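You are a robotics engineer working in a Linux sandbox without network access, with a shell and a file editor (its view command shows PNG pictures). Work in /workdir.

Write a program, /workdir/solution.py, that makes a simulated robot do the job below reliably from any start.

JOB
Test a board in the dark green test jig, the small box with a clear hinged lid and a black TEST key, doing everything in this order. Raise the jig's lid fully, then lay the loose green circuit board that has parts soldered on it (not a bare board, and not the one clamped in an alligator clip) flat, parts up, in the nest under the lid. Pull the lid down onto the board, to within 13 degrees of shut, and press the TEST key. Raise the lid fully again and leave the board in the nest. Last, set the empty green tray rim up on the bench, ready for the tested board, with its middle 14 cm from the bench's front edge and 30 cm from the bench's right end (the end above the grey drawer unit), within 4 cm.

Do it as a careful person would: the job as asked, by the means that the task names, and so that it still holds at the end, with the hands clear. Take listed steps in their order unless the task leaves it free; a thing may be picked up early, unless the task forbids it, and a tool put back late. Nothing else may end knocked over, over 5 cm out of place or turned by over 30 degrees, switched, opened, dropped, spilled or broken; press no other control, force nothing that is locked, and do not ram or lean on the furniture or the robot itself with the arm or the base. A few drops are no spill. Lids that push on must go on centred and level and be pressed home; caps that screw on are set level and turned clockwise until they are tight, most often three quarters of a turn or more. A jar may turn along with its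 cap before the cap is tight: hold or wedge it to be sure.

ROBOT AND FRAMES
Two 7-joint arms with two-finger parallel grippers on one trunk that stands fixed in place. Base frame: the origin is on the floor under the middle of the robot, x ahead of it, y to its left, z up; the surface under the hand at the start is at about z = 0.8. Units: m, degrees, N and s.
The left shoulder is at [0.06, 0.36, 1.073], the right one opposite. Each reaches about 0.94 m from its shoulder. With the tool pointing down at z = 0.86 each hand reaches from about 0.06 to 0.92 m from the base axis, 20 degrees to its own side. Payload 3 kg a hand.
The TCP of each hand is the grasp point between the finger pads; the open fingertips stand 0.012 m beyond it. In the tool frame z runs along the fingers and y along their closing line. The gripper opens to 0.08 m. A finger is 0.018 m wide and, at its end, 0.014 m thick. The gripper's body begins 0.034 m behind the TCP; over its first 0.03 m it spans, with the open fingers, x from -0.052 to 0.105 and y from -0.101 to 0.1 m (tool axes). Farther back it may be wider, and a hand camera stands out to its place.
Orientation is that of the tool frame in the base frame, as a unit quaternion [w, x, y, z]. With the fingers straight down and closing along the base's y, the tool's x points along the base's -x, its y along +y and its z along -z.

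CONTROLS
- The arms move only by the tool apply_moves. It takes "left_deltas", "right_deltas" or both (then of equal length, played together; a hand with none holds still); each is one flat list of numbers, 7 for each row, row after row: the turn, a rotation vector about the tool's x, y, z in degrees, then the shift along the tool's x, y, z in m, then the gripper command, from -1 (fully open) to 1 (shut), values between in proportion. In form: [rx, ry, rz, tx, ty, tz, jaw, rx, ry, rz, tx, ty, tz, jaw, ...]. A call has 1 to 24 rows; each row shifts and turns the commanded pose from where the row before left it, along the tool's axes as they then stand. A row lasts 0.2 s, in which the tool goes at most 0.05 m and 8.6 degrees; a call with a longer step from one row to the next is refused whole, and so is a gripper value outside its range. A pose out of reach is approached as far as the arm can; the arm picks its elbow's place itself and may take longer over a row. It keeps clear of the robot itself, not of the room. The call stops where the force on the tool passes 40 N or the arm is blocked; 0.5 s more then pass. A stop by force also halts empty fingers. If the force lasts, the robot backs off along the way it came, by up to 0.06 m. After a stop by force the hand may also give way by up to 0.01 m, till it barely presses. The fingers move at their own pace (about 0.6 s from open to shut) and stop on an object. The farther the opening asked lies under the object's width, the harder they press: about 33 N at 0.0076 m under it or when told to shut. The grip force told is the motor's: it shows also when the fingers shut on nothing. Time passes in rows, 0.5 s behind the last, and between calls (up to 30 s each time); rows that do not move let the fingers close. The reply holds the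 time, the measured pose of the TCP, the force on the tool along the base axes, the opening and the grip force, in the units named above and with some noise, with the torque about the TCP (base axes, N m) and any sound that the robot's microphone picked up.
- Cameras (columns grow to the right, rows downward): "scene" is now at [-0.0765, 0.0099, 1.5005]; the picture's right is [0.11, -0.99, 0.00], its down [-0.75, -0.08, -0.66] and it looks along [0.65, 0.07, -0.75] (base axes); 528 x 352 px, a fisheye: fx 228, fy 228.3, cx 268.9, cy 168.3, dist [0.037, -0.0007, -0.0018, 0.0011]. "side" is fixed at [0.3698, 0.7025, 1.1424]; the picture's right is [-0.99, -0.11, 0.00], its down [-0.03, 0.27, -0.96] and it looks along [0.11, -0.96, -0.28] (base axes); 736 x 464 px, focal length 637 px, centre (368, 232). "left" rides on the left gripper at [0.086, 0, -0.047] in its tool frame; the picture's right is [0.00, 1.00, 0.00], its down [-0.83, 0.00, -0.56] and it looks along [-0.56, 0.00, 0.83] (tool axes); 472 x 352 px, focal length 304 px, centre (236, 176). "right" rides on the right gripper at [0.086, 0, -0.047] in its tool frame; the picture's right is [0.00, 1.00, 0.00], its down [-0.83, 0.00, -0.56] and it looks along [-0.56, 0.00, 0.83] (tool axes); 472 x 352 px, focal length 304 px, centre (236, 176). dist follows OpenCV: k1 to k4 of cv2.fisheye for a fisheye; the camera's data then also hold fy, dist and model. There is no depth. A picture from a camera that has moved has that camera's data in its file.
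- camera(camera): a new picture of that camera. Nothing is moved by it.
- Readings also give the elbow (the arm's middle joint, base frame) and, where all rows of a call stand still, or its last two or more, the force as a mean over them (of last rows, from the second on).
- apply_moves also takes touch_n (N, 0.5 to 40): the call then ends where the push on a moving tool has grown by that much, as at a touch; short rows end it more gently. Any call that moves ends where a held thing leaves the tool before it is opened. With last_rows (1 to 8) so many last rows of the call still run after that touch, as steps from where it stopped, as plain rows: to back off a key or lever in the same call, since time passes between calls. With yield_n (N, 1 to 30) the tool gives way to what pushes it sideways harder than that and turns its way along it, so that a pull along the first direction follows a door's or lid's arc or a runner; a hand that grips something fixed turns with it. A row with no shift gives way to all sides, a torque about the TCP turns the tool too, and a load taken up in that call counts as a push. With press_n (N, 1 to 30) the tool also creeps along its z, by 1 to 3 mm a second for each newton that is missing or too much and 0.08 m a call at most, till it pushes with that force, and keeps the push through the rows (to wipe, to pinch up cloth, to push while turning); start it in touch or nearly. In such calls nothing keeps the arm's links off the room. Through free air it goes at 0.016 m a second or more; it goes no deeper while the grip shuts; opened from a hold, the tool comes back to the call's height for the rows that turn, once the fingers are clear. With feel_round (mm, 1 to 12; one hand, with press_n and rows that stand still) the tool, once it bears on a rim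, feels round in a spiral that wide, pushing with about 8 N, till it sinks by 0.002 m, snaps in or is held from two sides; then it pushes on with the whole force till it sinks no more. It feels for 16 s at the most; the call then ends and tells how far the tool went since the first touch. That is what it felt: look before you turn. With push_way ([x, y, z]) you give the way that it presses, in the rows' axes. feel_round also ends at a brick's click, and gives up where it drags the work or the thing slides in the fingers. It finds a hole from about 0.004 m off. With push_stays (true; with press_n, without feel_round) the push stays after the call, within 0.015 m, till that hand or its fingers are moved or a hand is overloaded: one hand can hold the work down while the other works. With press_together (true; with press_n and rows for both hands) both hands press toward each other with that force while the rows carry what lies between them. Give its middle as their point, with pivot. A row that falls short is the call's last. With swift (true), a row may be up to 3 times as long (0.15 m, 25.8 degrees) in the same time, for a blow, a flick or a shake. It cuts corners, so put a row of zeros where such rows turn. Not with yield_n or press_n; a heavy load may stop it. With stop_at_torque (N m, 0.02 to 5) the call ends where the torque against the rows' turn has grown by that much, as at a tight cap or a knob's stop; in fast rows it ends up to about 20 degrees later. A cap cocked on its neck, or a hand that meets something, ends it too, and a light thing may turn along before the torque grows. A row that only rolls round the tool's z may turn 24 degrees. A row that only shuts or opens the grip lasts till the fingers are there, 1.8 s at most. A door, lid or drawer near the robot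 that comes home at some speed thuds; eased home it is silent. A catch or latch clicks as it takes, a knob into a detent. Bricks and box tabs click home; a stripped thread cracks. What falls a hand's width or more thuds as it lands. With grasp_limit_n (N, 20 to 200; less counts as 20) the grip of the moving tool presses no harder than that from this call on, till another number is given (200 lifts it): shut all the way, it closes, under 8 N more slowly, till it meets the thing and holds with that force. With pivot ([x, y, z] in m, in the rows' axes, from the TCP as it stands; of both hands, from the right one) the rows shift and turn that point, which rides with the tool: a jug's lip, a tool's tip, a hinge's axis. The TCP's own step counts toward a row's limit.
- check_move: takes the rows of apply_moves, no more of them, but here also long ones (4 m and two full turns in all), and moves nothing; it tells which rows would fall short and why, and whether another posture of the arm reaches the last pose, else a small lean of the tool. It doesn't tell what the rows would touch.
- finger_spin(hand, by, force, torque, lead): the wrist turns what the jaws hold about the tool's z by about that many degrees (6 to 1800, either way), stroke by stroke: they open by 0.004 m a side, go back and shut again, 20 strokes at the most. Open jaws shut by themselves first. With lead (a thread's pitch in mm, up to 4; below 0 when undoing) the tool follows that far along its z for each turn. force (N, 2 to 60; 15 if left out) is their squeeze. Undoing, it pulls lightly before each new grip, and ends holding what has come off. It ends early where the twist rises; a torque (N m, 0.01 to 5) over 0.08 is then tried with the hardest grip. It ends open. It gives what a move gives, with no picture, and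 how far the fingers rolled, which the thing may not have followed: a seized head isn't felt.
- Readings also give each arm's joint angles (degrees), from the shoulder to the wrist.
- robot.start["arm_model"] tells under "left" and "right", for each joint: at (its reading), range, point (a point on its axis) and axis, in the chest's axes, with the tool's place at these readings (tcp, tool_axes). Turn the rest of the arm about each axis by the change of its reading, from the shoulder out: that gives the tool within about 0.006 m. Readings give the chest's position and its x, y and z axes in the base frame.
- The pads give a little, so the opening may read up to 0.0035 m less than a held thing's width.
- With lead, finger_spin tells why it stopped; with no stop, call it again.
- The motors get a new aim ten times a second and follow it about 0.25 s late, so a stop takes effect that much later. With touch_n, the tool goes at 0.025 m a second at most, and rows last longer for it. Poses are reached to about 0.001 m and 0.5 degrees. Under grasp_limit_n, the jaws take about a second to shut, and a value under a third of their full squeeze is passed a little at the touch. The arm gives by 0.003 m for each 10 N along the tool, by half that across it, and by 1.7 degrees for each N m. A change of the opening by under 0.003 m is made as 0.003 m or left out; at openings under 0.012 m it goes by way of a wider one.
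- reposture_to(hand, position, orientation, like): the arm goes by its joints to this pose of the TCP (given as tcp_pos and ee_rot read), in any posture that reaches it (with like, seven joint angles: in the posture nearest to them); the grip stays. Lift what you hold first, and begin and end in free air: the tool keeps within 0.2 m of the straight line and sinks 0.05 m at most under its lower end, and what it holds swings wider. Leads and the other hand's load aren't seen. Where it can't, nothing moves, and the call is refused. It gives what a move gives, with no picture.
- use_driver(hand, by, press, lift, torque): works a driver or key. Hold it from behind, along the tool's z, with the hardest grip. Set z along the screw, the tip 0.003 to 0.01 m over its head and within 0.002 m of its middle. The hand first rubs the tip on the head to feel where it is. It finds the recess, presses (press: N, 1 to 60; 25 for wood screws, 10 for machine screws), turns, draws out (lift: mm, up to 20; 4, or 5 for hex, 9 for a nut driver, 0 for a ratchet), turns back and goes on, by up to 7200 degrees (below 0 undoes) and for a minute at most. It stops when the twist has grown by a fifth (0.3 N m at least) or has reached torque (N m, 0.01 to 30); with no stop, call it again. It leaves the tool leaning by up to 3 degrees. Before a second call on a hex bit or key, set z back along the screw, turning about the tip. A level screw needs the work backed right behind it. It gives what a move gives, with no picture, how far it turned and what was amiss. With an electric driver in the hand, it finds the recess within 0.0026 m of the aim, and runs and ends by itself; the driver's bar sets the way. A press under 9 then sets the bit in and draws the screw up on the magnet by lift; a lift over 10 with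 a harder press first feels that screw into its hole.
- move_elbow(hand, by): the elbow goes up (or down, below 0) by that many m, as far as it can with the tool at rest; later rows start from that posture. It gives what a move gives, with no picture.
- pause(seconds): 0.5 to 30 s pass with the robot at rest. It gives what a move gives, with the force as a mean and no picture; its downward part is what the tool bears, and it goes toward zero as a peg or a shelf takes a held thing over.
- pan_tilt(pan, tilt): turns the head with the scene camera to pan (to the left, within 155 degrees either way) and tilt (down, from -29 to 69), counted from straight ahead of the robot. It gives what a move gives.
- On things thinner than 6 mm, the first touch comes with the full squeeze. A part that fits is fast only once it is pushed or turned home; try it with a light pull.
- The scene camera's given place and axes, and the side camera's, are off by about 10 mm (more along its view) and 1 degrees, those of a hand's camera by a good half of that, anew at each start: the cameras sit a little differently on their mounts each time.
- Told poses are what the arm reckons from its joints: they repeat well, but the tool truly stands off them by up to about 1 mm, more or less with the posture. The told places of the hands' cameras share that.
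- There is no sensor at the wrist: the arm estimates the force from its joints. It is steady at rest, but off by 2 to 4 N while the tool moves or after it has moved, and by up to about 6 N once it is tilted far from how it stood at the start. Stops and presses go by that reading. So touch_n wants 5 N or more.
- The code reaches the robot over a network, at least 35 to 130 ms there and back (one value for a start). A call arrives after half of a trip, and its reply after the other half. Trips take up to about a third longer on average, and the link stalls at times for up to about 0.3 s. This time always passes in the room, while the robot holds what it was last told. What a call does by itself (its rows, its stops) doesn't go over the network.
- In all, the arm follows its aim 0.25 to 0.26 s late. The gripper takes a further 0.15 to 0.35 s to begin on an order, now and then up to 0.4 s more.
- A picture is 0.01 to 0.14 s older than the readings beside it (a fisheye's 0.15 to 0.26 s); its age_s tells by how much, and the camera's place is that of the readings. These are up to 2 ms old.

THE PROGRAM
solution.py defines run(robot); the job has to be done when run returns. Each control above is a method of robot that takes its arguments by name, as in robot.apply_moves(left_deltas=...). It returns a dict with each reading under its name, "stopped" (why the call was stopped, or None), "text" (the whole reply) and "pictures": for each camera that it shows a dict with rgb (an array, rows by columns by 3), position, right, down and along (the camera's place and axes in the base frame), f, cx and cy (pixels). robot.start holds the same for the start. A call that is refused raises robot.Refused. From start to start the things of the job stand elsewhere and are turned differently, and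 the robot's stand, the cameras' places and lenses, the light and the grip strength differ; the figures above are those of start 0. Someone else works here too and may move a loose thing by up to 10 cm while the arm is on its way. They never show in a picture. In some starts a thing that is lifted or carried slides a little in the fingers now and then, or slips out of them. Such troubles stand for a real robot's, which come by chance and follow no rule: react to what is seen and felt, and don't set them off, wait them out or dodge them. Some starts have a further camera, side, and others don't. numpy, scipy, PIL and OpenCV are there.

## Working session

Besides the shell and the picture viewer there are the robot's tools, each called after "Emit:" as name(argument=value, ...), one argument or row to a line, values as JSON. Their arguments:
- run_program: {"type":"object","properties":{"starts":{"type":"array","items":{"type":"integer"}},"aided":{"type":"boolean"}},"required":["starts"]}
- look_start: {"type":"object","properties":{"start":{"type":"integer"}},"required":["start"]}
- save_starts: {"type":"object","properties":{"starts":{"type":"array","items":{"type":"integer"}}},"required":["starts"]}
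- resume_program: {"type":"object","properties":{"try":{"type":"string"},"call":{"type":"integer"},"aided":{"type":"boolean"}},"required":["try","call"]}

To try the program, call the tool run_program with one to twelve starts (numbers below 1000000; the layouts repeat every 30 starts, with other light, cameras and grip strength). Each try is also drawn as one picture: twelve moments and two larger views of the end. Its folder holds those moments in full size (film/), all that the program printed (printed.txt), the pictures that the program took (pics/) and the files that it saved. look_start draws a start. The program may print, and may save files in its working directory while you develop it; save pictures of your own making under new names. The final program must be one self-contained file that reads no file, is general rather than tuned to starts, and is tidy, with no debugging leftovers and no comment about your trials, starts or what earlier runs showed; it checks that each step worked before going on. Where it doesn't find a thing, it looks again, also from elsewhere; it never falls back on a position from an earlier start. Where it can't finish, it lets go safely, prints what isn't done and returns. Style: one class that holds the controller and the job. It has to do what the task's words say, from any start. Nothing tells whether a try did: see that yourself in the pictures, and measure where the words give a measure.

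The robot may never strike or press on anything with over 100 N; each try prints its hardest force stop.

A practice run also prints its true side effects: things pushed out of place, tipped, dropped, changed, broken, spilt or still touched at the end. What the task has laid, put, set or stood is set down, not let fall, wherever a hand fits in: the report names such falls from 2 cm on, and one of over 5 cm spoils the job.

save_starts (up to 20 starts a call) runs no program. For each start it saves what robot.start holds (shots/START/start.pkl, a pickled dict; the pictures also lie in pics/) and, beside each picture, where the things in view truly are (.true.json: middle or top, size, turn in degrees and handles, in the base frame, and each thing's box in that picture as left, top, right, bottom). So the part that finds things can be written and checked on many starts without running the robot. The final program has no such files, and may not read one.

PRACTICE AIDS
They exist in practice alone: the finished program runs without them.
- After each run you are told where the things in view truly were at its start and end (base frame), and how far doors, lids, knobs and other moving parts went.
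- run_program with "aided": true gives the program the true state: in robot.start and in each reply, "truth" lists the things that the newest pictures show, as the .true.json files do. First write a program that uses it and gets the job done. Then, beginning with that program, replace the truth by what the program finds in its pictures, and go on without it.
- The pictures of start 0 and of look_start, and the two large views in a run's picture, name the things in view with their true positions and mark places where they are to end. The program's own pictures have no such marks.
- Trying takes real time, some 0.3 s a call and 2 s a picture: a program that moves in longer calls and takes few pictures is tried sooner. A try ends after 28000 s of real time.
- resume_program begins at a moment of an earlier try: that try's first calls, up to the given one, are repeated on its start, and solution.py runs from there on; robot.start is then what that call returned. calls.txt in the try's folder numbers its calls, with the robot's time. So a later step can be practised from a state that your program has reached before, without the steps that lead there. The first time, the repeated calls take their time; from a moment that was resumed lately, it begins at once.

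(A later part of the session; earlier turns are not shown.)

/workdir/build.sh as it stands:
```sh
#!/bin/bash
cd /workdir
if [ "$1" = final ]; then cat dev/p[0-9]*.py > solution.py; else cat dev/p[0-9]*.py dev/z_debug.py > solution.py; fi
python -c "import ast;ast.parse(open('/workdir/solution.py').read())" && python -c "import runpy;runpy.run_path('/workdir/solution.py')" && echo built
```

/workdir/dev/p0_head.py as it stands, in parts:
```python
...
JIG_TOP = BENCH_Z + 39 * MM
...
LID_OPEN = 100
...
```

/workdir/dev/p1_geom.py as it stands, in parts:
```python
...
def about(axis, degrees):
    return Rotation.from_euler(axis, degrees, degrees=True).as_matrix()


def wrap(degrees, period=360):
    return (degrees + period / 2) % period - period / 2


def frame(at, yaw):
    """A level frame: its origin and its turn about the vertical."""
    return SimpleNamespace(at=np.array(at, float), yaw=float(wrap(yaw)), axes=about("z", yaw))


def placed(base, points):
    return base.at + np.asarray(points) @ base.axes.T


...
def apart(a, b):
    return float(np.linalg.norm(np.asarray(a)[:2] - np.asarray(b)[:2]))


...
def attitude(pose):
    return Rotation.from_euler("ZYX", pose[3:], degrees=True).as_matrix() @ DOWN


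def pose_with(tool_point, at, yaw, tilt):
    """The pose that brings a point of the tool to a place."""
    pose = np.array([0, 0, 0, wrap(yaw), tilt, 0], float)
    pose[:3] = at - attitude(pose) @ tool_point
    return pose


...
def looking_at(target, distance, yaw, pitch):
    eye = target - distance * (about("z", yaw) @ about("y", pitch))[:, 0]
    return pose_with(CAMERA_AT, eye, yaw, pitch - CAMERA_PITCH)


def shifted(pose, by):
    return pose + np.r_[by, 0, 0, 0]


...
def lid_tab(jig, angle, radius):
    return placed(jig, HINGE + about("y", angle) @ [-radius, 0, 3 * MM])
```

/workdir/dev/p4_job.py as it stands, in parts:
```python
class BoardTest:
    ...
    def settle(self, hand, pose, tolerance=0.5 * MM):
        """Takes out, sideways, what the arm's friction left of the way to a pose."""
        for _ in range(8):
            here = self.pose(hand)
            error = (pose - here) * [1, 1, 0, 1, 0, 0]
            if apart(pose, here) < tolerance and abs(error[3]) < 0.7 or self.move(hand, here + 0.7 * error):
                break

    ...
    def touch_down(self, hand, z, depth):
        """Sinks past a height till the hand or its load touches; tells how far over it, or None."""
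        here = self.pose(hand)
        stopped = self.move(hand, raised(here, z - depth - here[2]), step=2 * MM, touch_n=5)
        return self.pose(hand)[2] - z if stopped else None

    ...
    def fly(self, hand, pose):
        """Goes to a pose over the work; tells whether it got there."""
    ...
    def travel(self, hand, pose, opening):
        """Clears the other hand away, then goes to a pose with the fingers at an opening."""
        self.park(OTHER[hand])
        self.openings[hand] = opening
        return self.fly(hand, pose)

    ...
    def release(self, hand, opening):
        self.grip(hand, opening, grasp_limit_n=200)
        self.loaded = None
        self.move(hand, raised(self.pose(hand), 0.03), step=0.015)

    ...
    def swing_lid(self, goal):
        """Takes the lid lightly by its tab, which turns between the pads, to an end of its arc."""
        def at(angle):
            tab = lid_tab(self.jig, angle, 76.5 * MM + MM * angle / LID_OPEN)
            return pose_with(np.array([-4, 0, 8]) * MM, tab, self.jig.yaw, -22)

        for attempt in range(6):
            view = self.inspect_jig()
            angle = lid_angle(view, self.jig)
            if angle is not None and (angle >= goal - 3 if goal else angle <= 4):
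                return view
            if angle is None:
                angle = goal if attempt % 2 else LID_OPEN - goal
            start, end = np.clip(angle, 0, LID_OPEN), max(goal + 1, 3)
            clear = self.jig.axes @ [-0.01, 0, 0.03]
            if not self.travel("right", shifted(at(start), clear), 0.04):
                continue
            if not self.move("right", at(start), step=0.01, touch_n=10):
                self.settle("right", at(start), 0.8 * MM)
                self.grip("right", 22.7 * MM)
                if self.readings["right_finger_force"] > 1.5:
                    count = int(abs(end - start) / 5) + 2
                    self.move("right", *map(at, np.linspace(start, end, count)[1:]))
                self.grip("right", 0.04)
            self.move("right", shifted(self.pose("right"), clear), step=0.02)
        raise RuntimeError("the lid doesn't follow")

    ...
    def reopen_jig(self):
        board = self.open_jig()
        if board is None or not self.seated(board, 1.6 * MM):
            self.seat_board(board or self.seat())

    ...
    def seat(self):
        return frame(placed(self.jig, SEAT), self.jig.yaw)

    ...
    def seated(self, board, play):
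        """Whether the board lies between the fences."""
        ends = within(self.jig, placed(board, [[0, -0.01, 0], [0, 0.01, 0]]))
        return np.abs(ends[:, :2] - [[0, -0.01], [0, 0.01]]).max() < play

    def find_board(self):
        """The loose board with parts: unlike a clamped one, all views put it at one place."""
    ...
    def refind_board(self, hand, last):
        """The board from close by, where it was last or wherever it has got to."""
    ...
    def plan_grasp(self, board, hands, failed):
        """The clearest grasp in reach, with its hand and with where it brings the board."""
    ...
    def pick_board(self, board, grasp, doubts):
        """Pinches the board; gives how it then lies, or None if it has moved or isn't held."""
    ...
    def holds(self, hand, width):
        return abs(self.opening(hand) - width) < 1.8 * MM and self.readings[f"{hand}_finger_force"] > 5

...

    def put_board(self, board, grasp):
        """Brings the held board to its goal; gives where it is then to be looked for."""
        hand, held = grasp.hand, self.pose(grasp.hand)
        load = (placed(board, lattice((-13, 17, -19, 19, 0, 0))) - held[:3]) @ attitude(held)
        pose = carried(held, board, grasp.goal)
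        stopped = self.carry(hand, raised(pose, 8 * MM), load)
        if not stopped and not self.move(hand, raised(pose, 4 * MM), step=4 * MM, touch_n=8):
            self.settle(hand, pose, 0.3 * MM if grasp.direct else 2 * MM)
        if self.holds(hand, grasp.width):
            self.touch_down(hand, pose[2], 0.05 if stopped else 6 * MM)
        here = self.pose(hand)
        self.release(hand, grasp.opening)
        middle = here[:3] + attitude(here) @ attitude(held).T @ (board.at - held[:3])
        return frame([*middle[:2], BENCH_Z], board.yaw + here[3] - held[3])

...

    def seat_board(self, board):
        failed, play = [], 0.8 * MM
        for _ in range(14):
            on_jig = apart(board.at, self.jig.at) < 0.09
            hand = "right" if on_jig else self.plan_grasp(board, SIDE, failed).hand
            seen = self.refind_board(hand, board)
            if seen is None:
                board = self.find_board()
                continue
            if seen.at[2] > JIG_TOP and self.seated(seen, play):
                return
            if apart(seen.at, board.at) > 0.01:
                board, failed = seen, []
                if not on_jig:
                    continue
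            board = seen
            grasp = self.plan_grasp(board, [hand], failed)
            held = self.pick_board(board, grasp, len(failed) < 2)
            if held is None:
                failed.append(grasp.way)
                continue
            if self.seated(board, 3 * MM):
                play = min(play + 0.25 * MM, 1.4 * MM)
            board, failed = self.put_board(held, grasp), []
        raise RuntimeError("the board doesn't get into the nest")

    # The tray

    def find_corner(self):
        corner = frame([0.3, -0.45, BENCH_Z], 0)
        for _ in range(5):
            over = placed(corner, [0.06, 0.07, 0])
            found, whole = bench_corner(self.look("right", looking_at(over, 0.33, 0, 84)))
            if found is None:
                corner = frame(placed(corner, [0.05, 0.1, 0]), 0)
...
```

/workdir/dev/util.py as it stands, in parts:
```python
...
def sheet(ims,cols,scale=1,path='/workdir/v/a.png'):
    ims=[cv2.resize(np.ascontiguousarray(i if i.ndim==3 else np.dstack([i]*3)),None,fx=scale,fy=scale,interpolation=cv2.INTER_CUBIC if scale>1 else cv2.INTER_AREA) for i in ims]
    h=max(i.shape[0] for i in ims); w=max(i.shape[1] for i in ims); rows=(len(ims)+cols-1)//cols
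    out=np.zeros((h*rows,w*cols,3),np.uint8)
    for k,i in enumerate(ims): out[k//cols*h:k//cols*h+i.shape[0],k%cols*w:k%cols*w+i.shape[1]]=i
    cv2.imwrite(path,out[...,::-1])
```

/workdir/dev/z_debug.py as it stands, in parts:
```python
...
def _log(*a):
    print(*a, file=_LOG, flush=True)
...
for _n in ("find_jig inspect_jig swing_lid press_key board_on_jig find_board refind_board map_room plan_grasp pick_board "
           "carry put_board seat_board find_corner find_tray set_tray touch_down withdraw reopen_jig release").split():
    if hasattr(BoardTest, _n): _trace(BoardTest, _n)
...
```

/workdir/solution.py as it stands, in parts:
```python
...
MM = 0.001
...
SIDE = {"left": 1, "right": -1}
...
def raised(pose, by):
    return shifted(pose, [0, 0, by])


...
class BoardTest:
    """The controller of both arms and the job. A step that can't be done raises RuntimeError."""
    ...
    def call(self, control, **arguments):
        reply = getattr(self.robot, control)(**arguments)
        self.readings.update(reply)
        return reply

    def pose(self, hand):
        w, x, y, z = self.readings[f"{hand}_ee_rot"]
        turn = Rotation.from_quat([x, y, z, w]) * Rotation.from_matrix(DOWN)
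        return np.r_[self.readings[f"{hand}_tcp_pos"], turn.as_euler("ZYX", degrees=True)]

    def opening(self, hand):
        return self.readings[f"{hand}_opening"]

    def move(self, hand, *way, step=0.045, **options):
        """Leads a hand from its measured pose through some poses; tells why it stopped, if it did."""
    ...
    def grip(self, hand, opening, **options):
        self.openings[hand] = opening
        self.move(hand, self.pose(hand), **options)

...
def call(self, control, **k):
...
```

View /workdir/v/a.png

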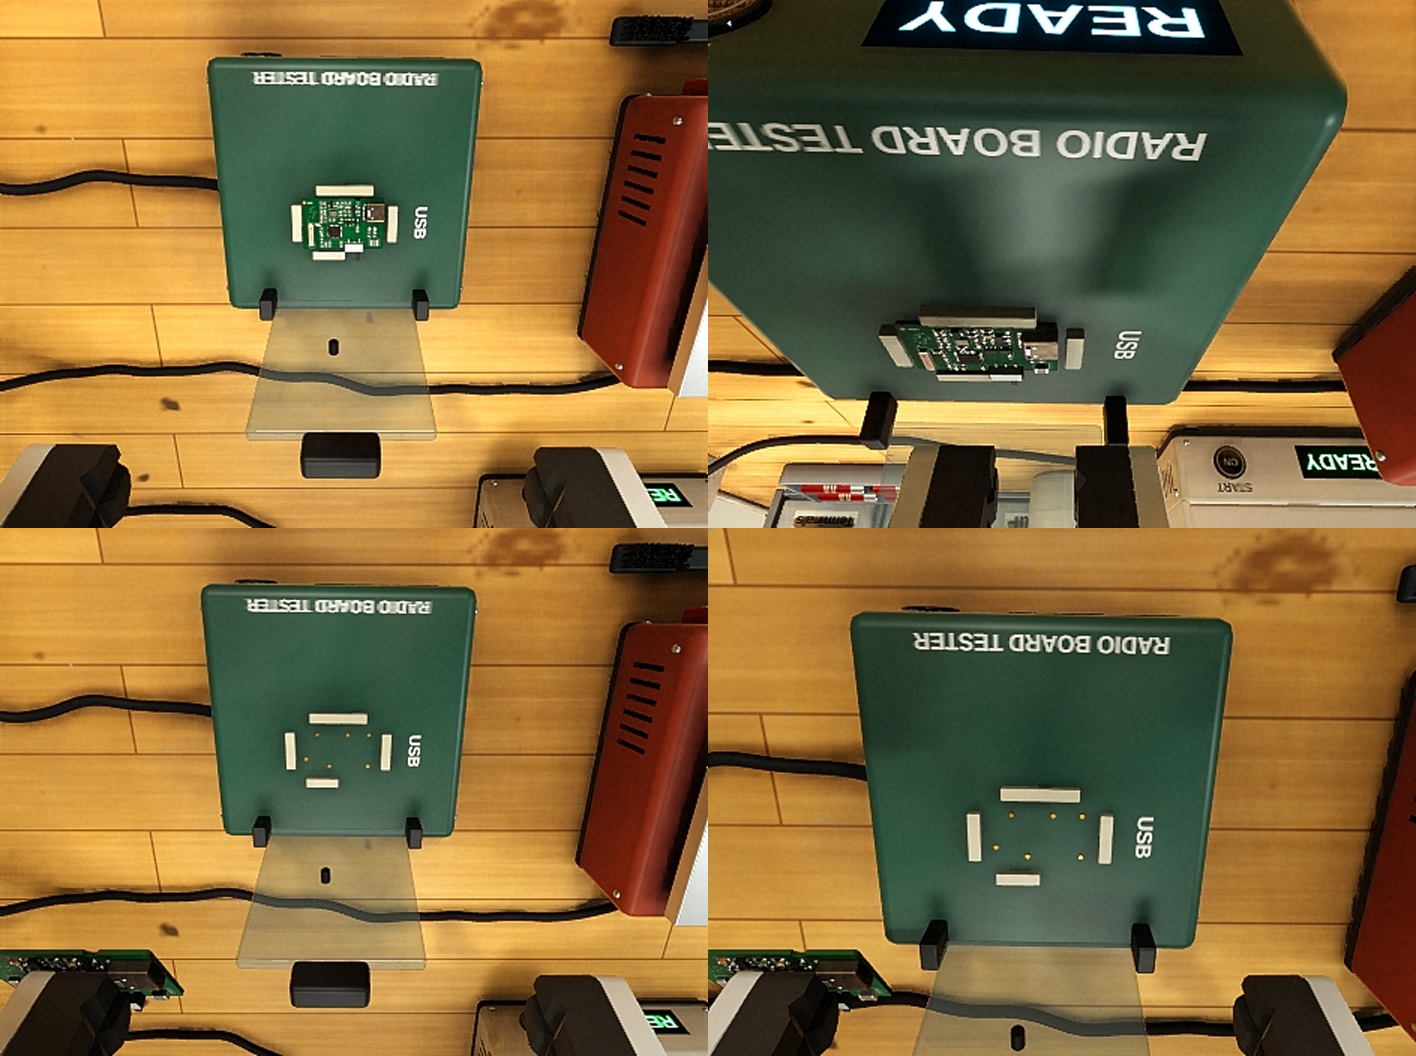

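```bash
cd /workdir && cat > dev/x_tail.py <<'EOF'

def run(robot):
    job = BoardTest.__new__(BoardTest)
    job.robot = robot; job.readings = dict(robot.start)
    job.openings = {"left": 0.08, "right": 0.0}
    job.mounts = {h: np.zeros(6) for h in SIDE}; job.shots = {h: [0]*20 for h in SIDE}
    def tell(tag, cam="right"):
        r = job.call("camera", camera=cam)
        b = [t for t in r["truth"] if t["name"] == "finished circuit board"]
        n = [t for t in r["truth"] if t["name"] == "test jig nest"]
        print(tag, np.round(job.pose("right"), 4), round(job.opening("right")*1000, 1), np.round(job.readings["right_ft_force"]),
              b and (b[0]["centre"], b[0]["yaw"], b[0]["tilt"]), n and n[0]["centre"])
    np.set_printoptions(precision=4, suppress=True, linewidth=200)
    EXP(job, tell)
EOF
cat > xb.sh <<'EOF'
#!/bin/bash
# xb.sh < experiment
cd /workdir; (cat dev/p[0-9]*.py dev/x_tail.py; cat) > solution.py
EOF
chmod +x xb.sh
./xb.sh <<'EOF'
def EXP(job, tell):
    tell("start")
    job.move("right", raised(job.pose("right"), 0.012)); tell("up closed")
    for o in (8, 10, 15):
        job.grip("right", o*MM); tell(f"open {o}")
    job.move("right", raised(job.pose("right"), 0.02)); tell("up")
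    for i in range(3):
        job.call("pause", seconds=10); tell("wait")
    job.call("camera", camera="scene")
EOF
```

```text
(no output)
```

Emit:
resume_program(
  try="014_start9",
  call=126,
  aided=true,
)

```text
start 9: the program crashed; ended at 188 s after 1 calls; force stops 0; side effects: made board is still touched; picture: runs/015_start9/film.png
truly, at the start (base frame, m): test jig lid middle [0.595, -0.06, 0.851], turned to -0.0 degrees (shut 0.0, open 100.0); finished circuit board middle [0.59, 0.25, 0.805], turned -90.0 degrees; test jig nest top [0.596, -0.06, 0.841], turned -90.0 degrees; test key middle [0.53, -0.095, 0.822], slid to -0.0 (shut 0.0, open 0.002); green pass tray middle [0.405, 0.039, 0.807], turned -130.0 degrees; workbench middle [0.7, 0.45, 0.4], turned -90.0 degrees; alligator clip lever middle [0.626, 0.338, 0.863], turned to -0.1 degrees (shut 0.0, open 22.0); alligator clip middle [0.634, 0.338, 0.86], turned to 0.0 degrees (shut 0.0, open 90.0); board test jig plug middle [0.585, -0.338, 0.838], turned 180.0 degrees; board test jig cord middle [0.585, -0.215, 0.818]; helping hands bar middle [0.656, 0.398, 0.867], turned to 0.0 degrees (shut 0.0, open 35.0); reflow hot plate middle [0.61, 0.13, 0.836], turned -90.0 degrees; soldering iron middle [0.577, 0.508, 0.939], turned 4.0 degrees; cleaner lid middle [0.844, 0.1, 0.899], turned to -0.0 degrees (shut 0.0, open 105.0); reflow hot plate plug middle [0.695, -0.338, 0.838], turned 180.0 degrees; alligator clip lever middle [0.607, 0.451, 0.858], turned to -0.2 degrees (shut -3.0, open 22.0)
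truly, at the end (base frame, m): test jig lid middle [0.639, -0.061, 0.887], turned to 99.3 degrees (shut 0.0, open 100.0); finished circuit board middle [0.596, -0.061, 0.849], turned -91.0 degrees; test jig nest top [0.597, -0.061, 0.841], turned -90.0 degrees; test key middle [0.53, -0.095, 0.822], slid to -0.0 (shut 0.0, open 0.002); green pass tray middle [0.405, 0.039, 0.807], turned -130.0 degrees; workbench middle [0.7, 0.45, 0.4], turned -90.0 degrees; board test jig middle [0.586, -0.061, 0.827], turned -90.0 degrees; reflow hot plate cord middle [0.7, -0.097, 0.81]; hot plate switch middle [0.542, 0.092, 0.83], turned to -12.0 degrees (shut -12.0, open 12.0); board test jig cord middle [0.585, -0.215, 0.817]; reflow hot plate middle [0.61, 0.13, 0.836], turned -90.0 degrees; antistatic brush middle [0.518, 0.135, 0.808], turned -90.0 degrees; cleaner start key middle [0.775, 0.055, 0.822], slid to -0.0 (shut 0.0, open 0.002); soldering iron middle [0.577, 0.508, 0.939], turned 4.0 degrees; ultrasonic cleaner cord middle [0.823, -0.144, 0.812]; cleaner tank middle [0.84, 0.1, 0.87], turned -90.0 degrees
truly, parts that move: test jig lid turns from 0 (shut) to 100 (open) degrees: -0 at the start, -0 to 100 on the way, 99.3 at the end; test key slides from 0 (shut) to 2 (open) mm: -0 at the start, -0 to -0 on the way, -0 at the end; alligator clip lever turns from 0 (shut) to 22 (open) degrees: -0.1 at the start, -0.1 to -0.1 on the way, -0.1 at the end; alligator clip turns from 0 (shut) to 90 (open) degrees: 0 at the start, 0 to 0 on the way, 0 at the end; helping hands bar turns from 0 (shut) to 35 (open) degrees: 0 at the start, 0 to 0 on the way, 0 at the end; cleaner lid turns from 0 (shut) to 105 (open) degrees: -0 at the start, -0 to -0 on the way, -0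 at the end; alligator clip lever turns from -3 (shut) to 22 (open) degrees: -0.2 at the start, -0.2 to -0.2 on the way, -0.2 at the end; alligator clip lever turns from -3 (shut) to 22 (open) degrees: -0.2 at the start, -0.2 to -0.2 on the way, -0.2 at the end
Traceback (most recent call last):
  File "solution.py", line 1108, in run
    EXP(job, tell)
    ~~~^^^^^^^^^^^
  File "solution.py", line 1110, in EXP
    tell("start")
    ~~~~^^^^^^^^^
  File "solution.py", line 1106, in tell
    b and (b[0]["centre"], b[0]["yaw"], b[0]["tilt"]), n and n[0]["centre"])
                                                             ~~~~^^^^^^^^^^
KeyError: 'centre'
```

```bash
cd /workdir && sed -i 's/n and n\[0\]\["centre"\]/n and n[0]["top"]/' dev/x_tail.py && ./xb.sh <<'EOF'
def EXP(job, tell):
    tell("start")
    job.touch_down("right", 0.8565, 6*MM); tell("down")
    job.move("right", raised(job.pose("right"), 0.006)); tell("up closed")
    for o in (11, 15, 25):
        job.grip("right", o*MM); tell(f"open {o}")
    job.move("right", raised(job.pose("right"), 0.02)); tell("up")
    for i in range(2):
        job.call("pause", seconds=10); tell("wait")
EOF
```

```text
(no output)
```

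Emit:
resume_program(
  try="014_start9",
  call=126,
  aided=true,
)

```text
start 9: the program ran to its end; ended at 216 s after 17 calls; force stops 0; side effects: none; picture: runs/016_start9/film.png
truly, at the start (base frame, m): test jig lid middle [0.595, -0.06, 0.851], turned to -0.0 degrees (shut 0.0, open 100.0); finished circuit board middle [0.59, 0.25, 0.805], turned -90.0 degrees; test jig nest top [0.596, -0.06, 0.841], turned -90.0 degrees; test key middle [0.53, -0.095, 0.822], slid to -0.0 (shut 0.0, open 0.002); green pass tray middle [0.405, 0.039, 0.807], turned -130.0 degrees; workbench middle [0.7, 0.45, 0.4], turned -90.0 degrees; alligator clip lever middle [0.626, 0.338, 0.863], turned to -0.1 degrees (shut 0.0, open 22.0); alligator clip middle [0.634, 0.338, 0.86], turned to 0.0 degrees (shut 0.0, open 90.0); board test jig plug middle [0.585, -0.338, 0.838], turned 180.0 degrees; board test jig cord middle [0.585, -0.215, 0.818]; helping hands bar middle [0.656, 0.398, 0.867], turned to 0.0 degrees (shut 0.0, open 35.0); reflow hot plate middle [0.61, 0.13, 0.836], turned -90.0 degrees; soldering iron middle [0.577, 0.508, 0.939], turned 4.0 degrees; cleaner lid middle [0.844, 0.1, 0.899], turned to -0.0 degrees (shut 0.0, open 105.0); reflow hot plate plug middle [0.695, -0.338, 0.838], turned 180.0 degrees; alligator clip lever middle [0.607, 0.451, 0.858], turned to -0.2 degrees (shut -3.0, open 22.0)
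truly, at the end (base frame, m): test jig lid middle [0.639, -0.061, 0.887], turned to 99.3 degrees (shut 0.0, open 100.0); finished circuit board middle [0.597, -0.062, 0.844], turned -89.0 degrees; test jig nest top [0.597, -0.061, 0.841], turned -90.0 degrees; test key middle [0.53, -0.095, 0.822], slid to -0.0 (shut 0.0, open 0.002); green pass tray middle [0.405, 0.039, 0.807], turned -130.0 degrees; workbench middle [0.7, 0.45, 0.4], turned -90.0 degrees; board test jig middle [0.586, -0.061, 0.827], turned -90.0 degrees; reflow hot plate cord middle [0.7, -0.097, 0.81]; hot plate switch middle [0.542, 0.092, 0.83], turned to -12.0 degrees (shut -12.0, open 12.0); board test jig cord middle [0.585, -0.215, 0.817]; reflow hot plate middle [0.61, 0.13, 0.836], turned -90.0 degrees; antistatic brush middle [0.518, 0.135, 0.808], turned -90.0 degrees; cleaner start key middle [0.775, 0.055, 0.822], slid to -0.0 (shut 0.0, open 0.002); soldering iron middle [0.577, 0.508, 0.939], turned 4.0 degrees; ultrasonic cleaner cord middle [0.823, -0.144, 0.812]; cleaner tank middle [0.84, 0.1, 0.87], turned -90.0 degrees
truly, parts that move: test jig lid turns from 0 (shut) to 100 (open) degrees: -0 at the start, -0 to 99.3 on the way, 99.3 at the end; test key slides from 0 (shut) to 2 (open) mm: -0 at the start, -0 to -0 on the way, -0 at the end; alligator clip lever turns from 0 (shut) to 22 (open) degrees: -0.1 at the start, -0.1 to -0.1 on the way, -0.1 at the end; alligator clip turns from 0 (shut) to 90 (open) degrees: 0 at the start, 0 to 0 on the way, 0 at the end; helping hands bar turns from 0 (shut) to 35 (open) degrees: 0 at the start, 0 to 0 on the way, 0 at the end; cleaner lid turns from 0 (shut) to 105 (open) degrees: -0 at the start, -0 to -0 on the way,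 -0 at the end; alligator clip lever turns from -3 (shut) to 22 (open) degrees: -0.2 at the start, -0.2 to -0.2 on the way, -0.2 at the end; hot plate switch turns from -12 (shut) to 12 (open) degrees: -12 at the start, -12 to -12 on the way, -12 at the end
start [  0.5904  -0.0469   0.8621  -0.2788 -18.8863   0.2788] 6.3 [ 1. -1.  0.] ([0.596, -0.061, 0.849], -91.0, 6) [0.597, -0.061, 0.841]
down [  0.5902  -0.0471   0.8569  -0.3975 -18.7542   0.2978] 6.3 [ 0. -1.  1.] ([0.597, -0.061, 0.844], -91.0, 5) [0.597, -0.061, 0.841]
up closed [  0.5903  -0.0473   0.8629  -0.2788 -18.8863   0.2788] 6.3 [ 1. -1. -0.] ([0.596, -0.061, 0.85], -91.0, 5) [0.597, -0.061, 0.841]
open 11 [  0.5904  -0.0473   0.8629  -0.2788 -18.8863   0.2788] 11.2 [ 1. -1. -0.] ([0.597, -0.062, 0.844], -89.0, 4) [0.597, -0.061, 0.841]
open 15 [  0.5904  -0.0473   0.8629  -0.2788 -18.8863   0.2788] 15.4 [ 1. -1. -0.] ([0.597, -0.062, 0.844], -89.0, 4) [0.597, -0.061, 0.841]
open 25 [  0.5904  -0.0473   0.8629  -0.2788 -18.8863   0.2788] 25.2 [ 1. -1. -0.] ([0.597, -0.062, 0.844], -89.0, 4) [0.597, -0.061, 0.841]
up [  0.5902  -0.0475   0.8822  -0.3975 -18.7542   0.2978] 25.2 [ 1. -1. -1.] ([0.597, -0.062, 0.844], -89.0, 4) [0.597, -0.061, 0.841]
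wait [  0.5902  -0.0474   0.8825  -0.2788 -18.8863   0.2788] 25.2 [ 1. -0. -0.] ([0.597, -0.062, 0.844], -89.0, 4) [0.597, -0.061, 0.841]
wait [  0.5902  -0.0474   0.8825  -0.2788 -18.8863   0.2788] 25.2 [ 1. -0. -0.] ([0.597, -0.062, 0.844], -89.0, 4) [0.597, -0.061, 0.841]
```

```bash
cd /workdir && ./xb.sh <<'EOF'
def EXP(job, tell):
    job.openings["right"] = 15*MM
    tell("start")
    for i in range(2):
        job.call("pause", seconds=15); tell("wait")
    left = looking_at(job.pose("right")[:3] + [0, -0.005, -0.015], 0.13, -70, 25)
    print(left)
    job.travel = lambda hand, pose, o: job.fly(hand, pose)
    job.move("right", raised(job.pose("right"), 0.12)); tell("up")
    left = looking_at(job.pose("right")[:3] + [0, -0.005, -0.015], 0.17, -60, 10)
    job.fly("left", left); tell("left", "left")
    job.call("camera", camera="scene")
EOF
```

```text
(no output)
```

Emit:
resume_program(
  try="014_start9",
  call=129,
  aided=true,
)

```text
start 9: the program ran to its end; ended at 232 s after 12 calls; force stops 2, the hardest at 40 N; side effects: made board is still touched; picture: runs/017_start9/film.png
truly, at the start (base frame, m): test jig lid middle [0.595, -0.06, 0.851], turned to -0.0 degrees (shut 0.0, open 100.0); finished circuit board middle [0.59, 0.25, 0.805], turned -90.0 degrees; test jig nest top [0.596, -0.06, 0.841], turned -90.0 degrees; test key middle [0.53, -0.095, 0.822], slid to -0.0 (shut 0.0, open 0.002); green pass tray middle [0.405, 0.039, 0.807], turned -130.0 degrees; workbench middle [0.7, 0.45, 0.4], turned -90.0 degrees; alligator clip lever middle [0.626, 0.338, 0.863], turned to -0.1 degrees (shut 0.0, open 22.0); alligator clip middle [0.634, 0.338, 0.86], turned to 0.0 degrees (shut 0.0, open 90.0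); board test jig plug middle [0.585, -0.338, 0.838], turned 180.0 degrees; board test jig cord middle [0.585, -0.215, 0.818]; helping hands bar middle [0.656, 0.398, 0.867], turned to 0.0 degrees (shut 0.0, open 35.0); reflow hot plate middle [0.61, 0.13, 0.836], turned -90.0 degrees; soldering iron middle [0.577, 0.508, 0.939], turned 4.0 degrees; cleaner lid middle [0.844, 0.1, 0.899], turned to -0.0 degrees (shut 0.0, open 105.0); reflow hot plate plug middle [0.695, -0.338, 0.838], turned 180.0 degrees; alligator clip lever middle [0.607, 0.451, 0.858], turned to -0.2 degrees (shut -3.0, open 22.0)
truly, at the end (base frame, m): test jig lid middle [0.639, -0.063, 0.887], turned to 99.5 degrees (shut 0.0, open 100.0); finished circuit board middle [0.596, -0.08, 0.969], turned -91.0 degrees; test jig nest top [0.597, -0.063, 0.841], turned -91.0 degrees; test key middle [0.53, -0.097, 0.822], slid to -0.0 (shut 0.0, open 0.002); green pass tray middle [0.405, 0.039, 0.807], turned -130.0 degrees; workbench middle [0.7, 0.45, 0.4], turned -90.0 degrees; board test jig middle [0.586, -0.063, 0.827], turned -91.0 degrees; reflow hot plate cord middle [0.7, -0.097, 0.81]; hot plate switch middle [0.542, 0.092, 0.83], turned to -12.0 degrees (shut -12.0, open 12.0); board test jig cord middle [0.585, -0.216, 0.817]; reflow hot plate middle [0.61, 0.13, 0.836], turned -90.0 degrees; antistatic brush middle [0.518, 0.135, 0.808], turned -90.0 degrees; cleaner start key middle [0.775, 0.055, 0.822], slid to -0.0 (shut 0.0, open 0.002); ultrasonic cleaner cord middle [0.823, -0.144, 0.812]; cleaner lid middle [0.844, 0.1, 0.899], turned to -0.0 degrees (shut 0.0, open 105.0); board test jig plug middle [0.585, -0.338, 0.838], turned 180.0 degrees
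truly, parts that move: test jig lid turns from 0 (shut) to 100 (open) degrees: -0 at the start, -0 to 99.5 on the way, 99.5 at the end; test key slides from 0 (shut) to 2 (open) mm: -0 at the start, -0 to -0 on the way, -0 at the end; alligator clip lever turns from 0 (shut) to 22 (open) degrees: -0.1 at the start, -0.1 to -0.1 on the way, -0.1 at the end; alligator clip turns from 0 (shut) to 90 (open) degrees: 0 at the start, 0 to 0 on the way, 0 at the end; helping hands bar turns from 0 (shut) to 35 (open) degrees: 0 at the start, 0 to 0 on the way, 0 at the end; cleaner lid turns from 0 (shut) to 105 (open) degrees: -0 at the start, -0 to -0 on the way, -0 at the end; alligator clip lever turns from -3 (shut) to 22 (open) degrees: -0.2 at the start, -0.2 to -0.2 on the way, -0.2 at the end; hot plate switch turns from -12 (shut) to 12 (open) degrees: -12 at the start, -12 to -12 on the way, -12 at the end
start [  0.5901  -0.047    0.8866  -0.3975 -18.7542   0.2978] 15.4 [ 1. -1. -1.] ([0.596, -0.065, 0.874], -89.0, 5) [0.597, -0.063, 0.841]
wait [  0.5901  -0.0469   0.8865  -0.3975 -18.7542   0.2978] 15.4 [ 1. -1. -0.] ([0.596, -0.065, 0.873], -89.0, 5) [0.597, -0.063, 0.841]
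wait [  0.5901  -0.0469   0.8865  -0.3975 -18.7542   0.2978] 15.4 [ 1. -1. -0.] ([0.596, -0.065, 0.873], -89.0, 5) [0.597, -0.063, 0.841]
[  0.5833  -0.0332   0.9301 -70.     -30.8      0.    ]
up [  0.5895  -0.047    1.007   -0.2781 -18.7545   0.2781] 15.4 [ 0. -1. -1.] ([0.596, -0.065, 0.994], -89.0, 5) [0.597, -0.063, 0.841]
left [  0.5905  -0.061    0.9806  -0.1295 -17.9873  -5.7855] 15.4 [  3.  -8. -19.] ([0.596, -0.08, 0.969], -91.0, 6) [0.597, -0.063, 0.841]
```

```bash
cd /workdir && ls runs/017_start9/pics | tail; python -c "
from dev.util import *
import glob
fs=sorted(glob.glob('runs/017_start9/pics/*left.png'))[-1:]+sorted(glob.glob('runs/017_start9/pics/*right.png'))[-1:]
sheet([cv2.imread(f)[...,::-1] for f in fs],2,1.6)"
```

```text
159_right.json
159_right.png
162_right.json
162_right.png
164_right.json
164_right.png
168_left.json
168_left.png
169_scene.json
169_scene.png
```

View /workdir/v/a.png

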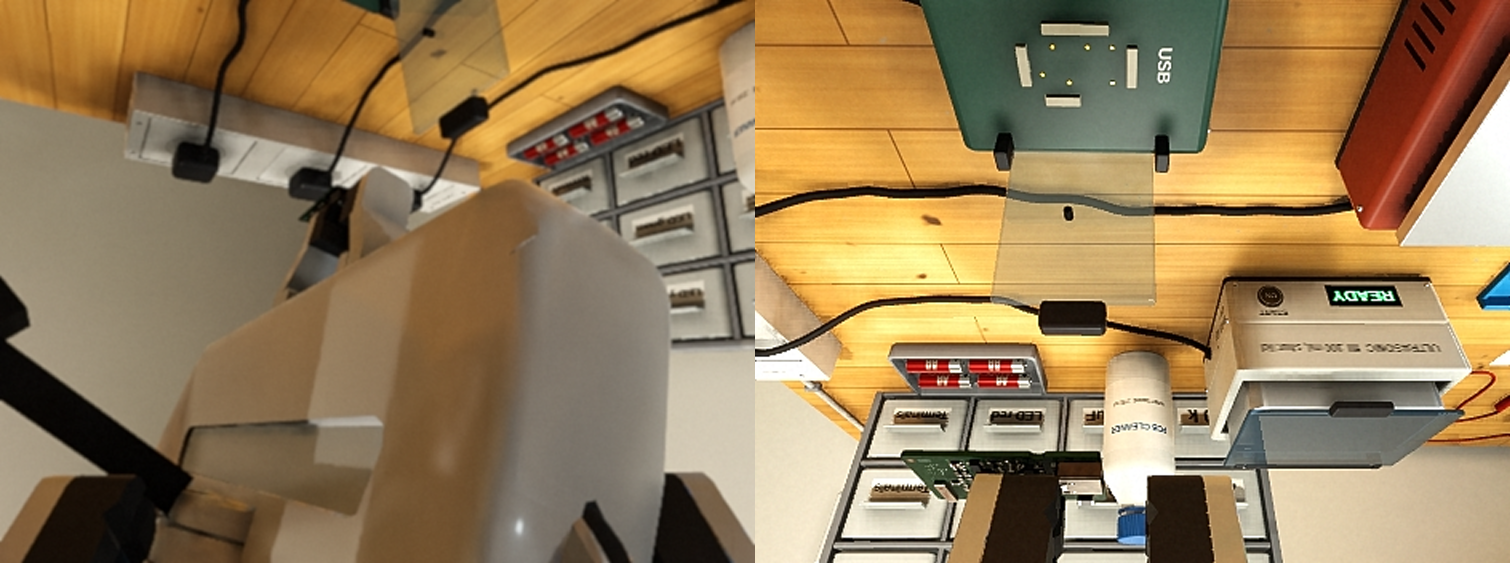

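```bash
cd /workdir && ./xb.sh <<'EOF'
def EXP(job, tell):
    job.openings["right"] = 15*MM
    p0 = job.pose("right"); p0[1] += -0.002
    job.grip("right", 0, grasp_limit_n=20); tell("closed")
    job.grip("right", 15*MM); tell("open in air")
    job.grip("right", 0); 
    job.move("right", raised(p0, -0.022))
    job.touch_down("right", 0.857, 6*MM); tell("down")
    job.grip("right", 15*MM); tell("open")
    here = job.pose("right")
    edge = np.array([9,0,12])*MM
    at = here[:3] + attitude(here) @ edge
    job.move("right", pose_with(edge, at + [0,0,0.001], here[3], -28), step=0.002); tell("pry")
    job.move("right", raised(job.pose("right"), 0.012)); tell("up")
    job.grip("right", 0); tell("closed")
EOF
```

```text
(no output)
```

Emit:
resume_program(
  try="014_start9",
  call=129,
  aided=true,
)

```text
start 9: the program ran to its end; ended at 203 s after 16 calls; force stops 0; side effects: none; picture: runs/018_start9/film.png
truly, at the start (base frame, m): test jig lid middle [0.595, -0.06, 0.851], turned to -0.0 degrees (shut 0.0, open 100.0); finished circuit board middle [0.59, 0.25, 0.805], turned -90.0 degrees; test jig nest top [0.596, -0.06, 0.841], turned -90.0 degrees; test key middle [0.53, -0.095, 0.822], slid to -0.0 (shut 0.0, open 0.002); green pass tray middle [0.405, 0.039, 0.807], turned -130.0 degrees; workbench middle [0.7, 0.45, 0.4], turned -90.0 degrees; alligator clip lever middle [0.626, 0.338, 0.863], turned to -0.1 degrees (shut 0.0, open 22.0); alligator clip middle [0.634, 0.338, 0.86], turned to 0.0 degrees (shut 0.0, open 90.0); board test jig plug middle [0.585, -0.338, 0.838], turned 180.0 degrees; board test jig cord middle [0.585, -0.215, 0.818]; helping hands bar middle [0.656, 0.398, 0.867], turned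 to 0.0 degrees (shut 0.0, open 35.0); reflow hot plate middle [0.61, 0.13, 0.836], turned -90.0 degrees; soldering iron middle [0.577, 0.508, 0.939], turned 4.0 degrees; cleaner lid middle [0.844, 0.1, 0.899], turned to -0.0 degrees (shut 0.0, open 105.0); reflow hot plate plug middle [0.695, -0.338, 0.838], turned 180.0 degrees; alligator clip lever middle [0.607, 0.451, 0.858], turned to -0.2 degrees (shut -3.0, open 22.0)
truly, at the end (base frame, m): test jig lid middle [0.639, -0.063, 0.887], turned to 99.5 degrees (shut 0.0, open 100.0); finished circuit board middle [0.596, -0.063, 0.844], turned -85.0 degrees; test jig nest top [0.597, -0.063, 0.841], turned -91.0 degrees; test key middle [0.53, -0.097, 0.822], slid to -0.0 (shut 0.0, open 0.002); green pass tray middle [0.405, 0.039, 0.807], turned -130.0 degrees; workbench middle [0.7, 0.45, 0.4], turned -90.0 degrees; board test jig middle [0.586, -0.063, 0.827], turned -91.0 degrees; reflow hot plate cord middle [0.7, -0.097, 0.81]; hot plate switch middle [0.542, 0.092, 0.83], turned to -12.0 degrees (shut -12.0, open 12.0); board test jig cord middle [0.585, -0.216, 0.817]; reflow hot plate middle [0.61, 0.13, 0.836], turned -90.0 degrees; antistatic brush middle [0.518, 0.135, 0.808], turned -90.0 degrees; cleaner start key middle [0.775, 0.055, 0.822], slid to -0.0 (shut 0.0, open 0.002); soldering iron middle [0.577, 0.508, 0.939], turned 4.0 degrees; ultrasonic cleaner cord middle [0.823, -0.144, 0.812]; cleaner tank middle [0.84, 0.1, 0.87], turned -90.0 degrees
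truly, parts that move: test jig lid turns from 0 (shut) to 100 (open) degrees: -0 at the start, -0 to 99.5 on the way, 99.5 at the end; test key slides from 0 (shut) to 2 (open) mm: -0 at the start, -0 to -0 on the way, -0 at the end; alligator clip lever turns from 0 (shut) to 22 (open) degrees: -0.1 at the start, -0.1 to -0.1 on the way, -0.1 at the end; alligator clip turns from 0 (shut) to 90 (open) degrees: 0 at the start, 0 to 0 on the way, 0 at the end; helping hands bar turns from 0 (shut) to 35 (open) degrees: 0 at the start, 0 to 0 on the way, 0 at the end; cleaner lid turns from 0 (shut) to 105 (open) degrees: -0 at the start, -0 to -0 on the way, -0 at the end; alligator clip lever turns from -3 (shut) to 22 (open) degrees: -0.2 at the start, -0.2 to -0.2 on the way, -0.2 at the end; hot plate switch turns from -12 (shut) to 12 (open) degrees: -12 at the start, -12 to -12 on the way, -12 at the end
closed [  0.5901  -0.047    0.8865  -0.3975 -18.7542   0.2978] 6.3 [ 1. -1. -0.] ([0.596, -0.061, 0.873], -89.0, 4) [0.597, -0.063, 0.841]
open in air [  0.5901  -0.0469   0.8866  -0.3975 -18.7542   0.2978] 15.4 [ 1. -1. -0.] ([0.596, -0.063, 0.844], -84.0, 5) [0.597, -0.063, 0.841]
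down [  0.5899  -0.0489   0.8616  -0.3975 -18.7542   0.2978] 0.0 [-0. -1. -0.] ([0.596, -0.063, 0.845], -84.0, 0) [0.597, -0.063, 0.841]
open [  0.5899  -0.049    0.8616  -0.3975 -18.7542   0.2978] 15.0 [ 0. -1. -0.] ([0.596, -0.063, 0.844], -85.0, 6) [0.597, -0.063, 0.841]
pry [  0.5871  -0.0488   0.8635  -0.5362 -28.2382   0.253 ] 15.0 [ 0. -1. -1.] ([0.596, -0.063, 0.844], -85.0, 6) [0.597, -0.063, 0.841]
up [  0.587   -0.049    0.8748  -0.3781 -28.1278   0.0947] 15.0 [ 1. -2. -1.] ([0.596, -0.063, 0.844], -85.0, 6) [0.597, -0.063, 0.841]
closed [  0.5869  -0.0489   0.8753  -0.5042 -28.1276   0.1263] 0.0 [ 1. -2. -1.] ([0.596, -0.063, 0.844], -85.0, 6) [0.597, -0.063, 0.841]
```

```bash
cd /workdir && python - <<'EOF'
from dev.ed import sub
sub(1,('''def pose_with(tool_point, at, yaw, tilt):
    """The pose that brings a point of the tool to a place."""
    pose = np.array([0, 0, 0, wrap(yaw), tilt, 0], float)''','''def pose_with(tool_point, at, yaw, tilt, roll=0):
    """The pose that brings a point of the tool to a place."""
    pose = np.array([0, 0, 0, wrap(yaw), tilt, roll], float)'''))
sub(4,
(('        def at(angle):\n            tab = lid_tab','        for attempt in range(6):'),'''        def at(angle):
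            tab = lid_tab(self.jig, angle, radius + MM * angle / LID_OPEN)
            return pose_with(np.array([-4, 0, 8]) * MM, tab, self.jig.yaw, -22)

        radius = 77 * MM
'''),
('''            if not self.travel("right", shifted(at(start), clear), 0.04):
                continue
            if not self.move("right", at(start), step=0.01, touch_n=10):
''','''            if not self.travel("right", shifted(at(start), clear), 0.04):
                continue
            self.move("right", shifted(at(start), clear / 4), step=0.01, touch_n=10)
            if self.move("right", at(start), step=2 * MM, touch_n=8):
                radius += 1.5 * MM
            else:
'''),
('''        here = self.pose(hand)
        self.release(hand, grasp.opening)
        middle''','''        here = self.pose(hand)
        self.shed(hand, grasp)
        middle'''),
('''    def put_board(self, board, grasp):''','''    def shed(self, hand, grasp):
        """Lets the board go, and feels whether it has stayed behind: it can cling to a finger."""
        low = self.pose(hand)
        for _ in range(4):
            self.grip(hand, grasp.opening)
            self.move(hand, raised(low, 9 * MM), step=5 * MM)
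            self.grip(hand, grasp.squeeze)
            if not self.holds(hand, grasp.width):
                break
            self.move(hand, raised(low, MM), step=3 * MM, touch_n=5)
        self.release(hand, self.openings[hand] if grasp.direct else grasp.opening)

    def put_board(self, board, grasp):'''),
(('    def seat_board(self, board):','    # The tray'),'''    def bed_board(self, board):
        """Draws the board round the nest's middle with a fingertip, so that it drops off any fence."""
        pose = pose_with(np.array([9, 14, 12]) * MM, placed(board, [-2 * MM, 0, MM]), self.jig.yaw, -19, -8)
        self.travel("right", raised(pose, 0.03), 0.0)
        self.move("right", raised(pose, 6 * MM), step=8 * MM)
        self.settle("right", pose, MM)
        over = self.touch_down("right", pose[2], 5 * MM)
        if over is not None and over < 5 * MM:
            pressed = raised(self.pose("right"), -1.3 * MM)
            middle = shifted(pressed, self.seat().at - board.at)
            circle = [shifted(middle, about("z", turn) @ [2 * MM, 0, 0]) for turn in range(0, 361, 45)]
            self.move("right", pressed, middle, *circle, middle, step=2 * MM)
        self.move("right", raised(self.pose("right"), 0.03), step=0.01)

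    def seat_board(self, board):
        failed, rubs = [], 0
        for _ in range(18):
            on_jig = apart(board.at, self.jig.at) < 0.09
            hand = "right" if on_jig else self.plan_grasp(board, SIDE, failed).hand
            seen = self.refind_board(hand, board)
            if seen is None:
                board = self.find_board()
                continue
            moved, board = apart(seen.at, board.at) > 0.01, seen
            if moved:
                failed = []
                if not on_jig:
                    continue
            if board.at[2] > JIG_TOP and rubs and self.seated(board, (0.9 + 0.3 * rubs) * MM):
                return
            if board.at[2] > JIG_TOP and rubs < 3 and self.seated(board, 4 * MM):
                self.bed_board(board)
                rubs += 1
                continue
            grasp = self.plan_grasp(board, [hand], failed)
            held = self.pick_board(board, grasp, len(failed) < 2)
            if held is None:
                failed.append(grasp.way)
            else:
                board, failed, rubs = self.put_board(held, grasp), [], 0
        raise RuntimeError("the board doesn't get into the nest")

'''),
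('self.seated(board, 1.6 * MM)','self.seated(board, 1.9 * MM)'))
s=open('dev/z_debug.py').read()
s=s.replace('reopen_jig release"','reopen_jig release bed_board shed"')
s+='''
BIAS = 2.2
_put = BoardTest.put_board
def put_board(self, board, grasp):
    if grasp.direct and BIAS:
        rng = np.random.default_rng(int(self.readings["clock"] * 1000))
        a = rng.uniform(0, 360); d = about("z", a) @ [BIAS * MM, 0, 0]; y = rng.uniform(-4, 4)
        _log("  display BIAS", np.round(d * 1000, 1), round(y, 1))
        grasp.goal = frame(grasp.goal.at + d, grasp.goal.yaw + y)
    return _put(self, board, grasp)
BoardTest.put_board = put_board
'''
open('dev/z_debug.py','w').write(s)
EOF
cat > bj.sh <<'EOF'
#!/bin/bash
# board vs nest, at each look on the jig
for r in "$@"; do echo "== $r"; python - "$r" <<'PY'
import re,sys
L=open(f'/workdir/runs/{sys.argv[1]}/log.txt').read().split('\n'); cam=nest=None; out=[]
for l in L:
    if ' cam ' in l: cam=l
    if 'match1 4' in l: nest=[float(x) for x in re.search(r'<(\S+) (\S+) \S+ y(\S+)',l).groups()]
    if 'BIAS' in l: out.append(l.strip()[8:])
    if '> bed_board' in l: out.append('RUB')
    if '> pick_board' in l: out.append('pick')
    if '< touch_down' in l: out.append('td'+(l.split()[-1] if 'None' in l else '%.1f'%(1000*float(l.split()[-1]))))
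    m=re.search(r'< board_on_jig <(\S+) (\S+) \S+ y(\S+)',l)
    if m:
        b=[float(x) for x in m.groups()]; s='est(%.1f,%.1f,%.1f)'%((b[0]-nest[0])*1e3,(b[1]-nest[1])*1e3,b[2]-nest[2])
        t=re.search(r'B=\[(\S+), (\S+), (\S+)\] y(\S+) t(\S+) N=\[(\S+), (\S+), \S+\] y(\S+)',cam)
        if t:
            v=[float(x) for x in t.groups()]; s+=' true(%.0f,%.0f,y%.0f,z%.0f,T%.0f)'%((v[0]-v[5])*1e3,(v[1]-v[6])*1e3,v[3]-v[7],v[2]*1e3,v[4])
        out.append(s)
print(' '.join(out))
PY
done
EOF
chmod +x bj.sh; ./build.sh
```

```text
built
```

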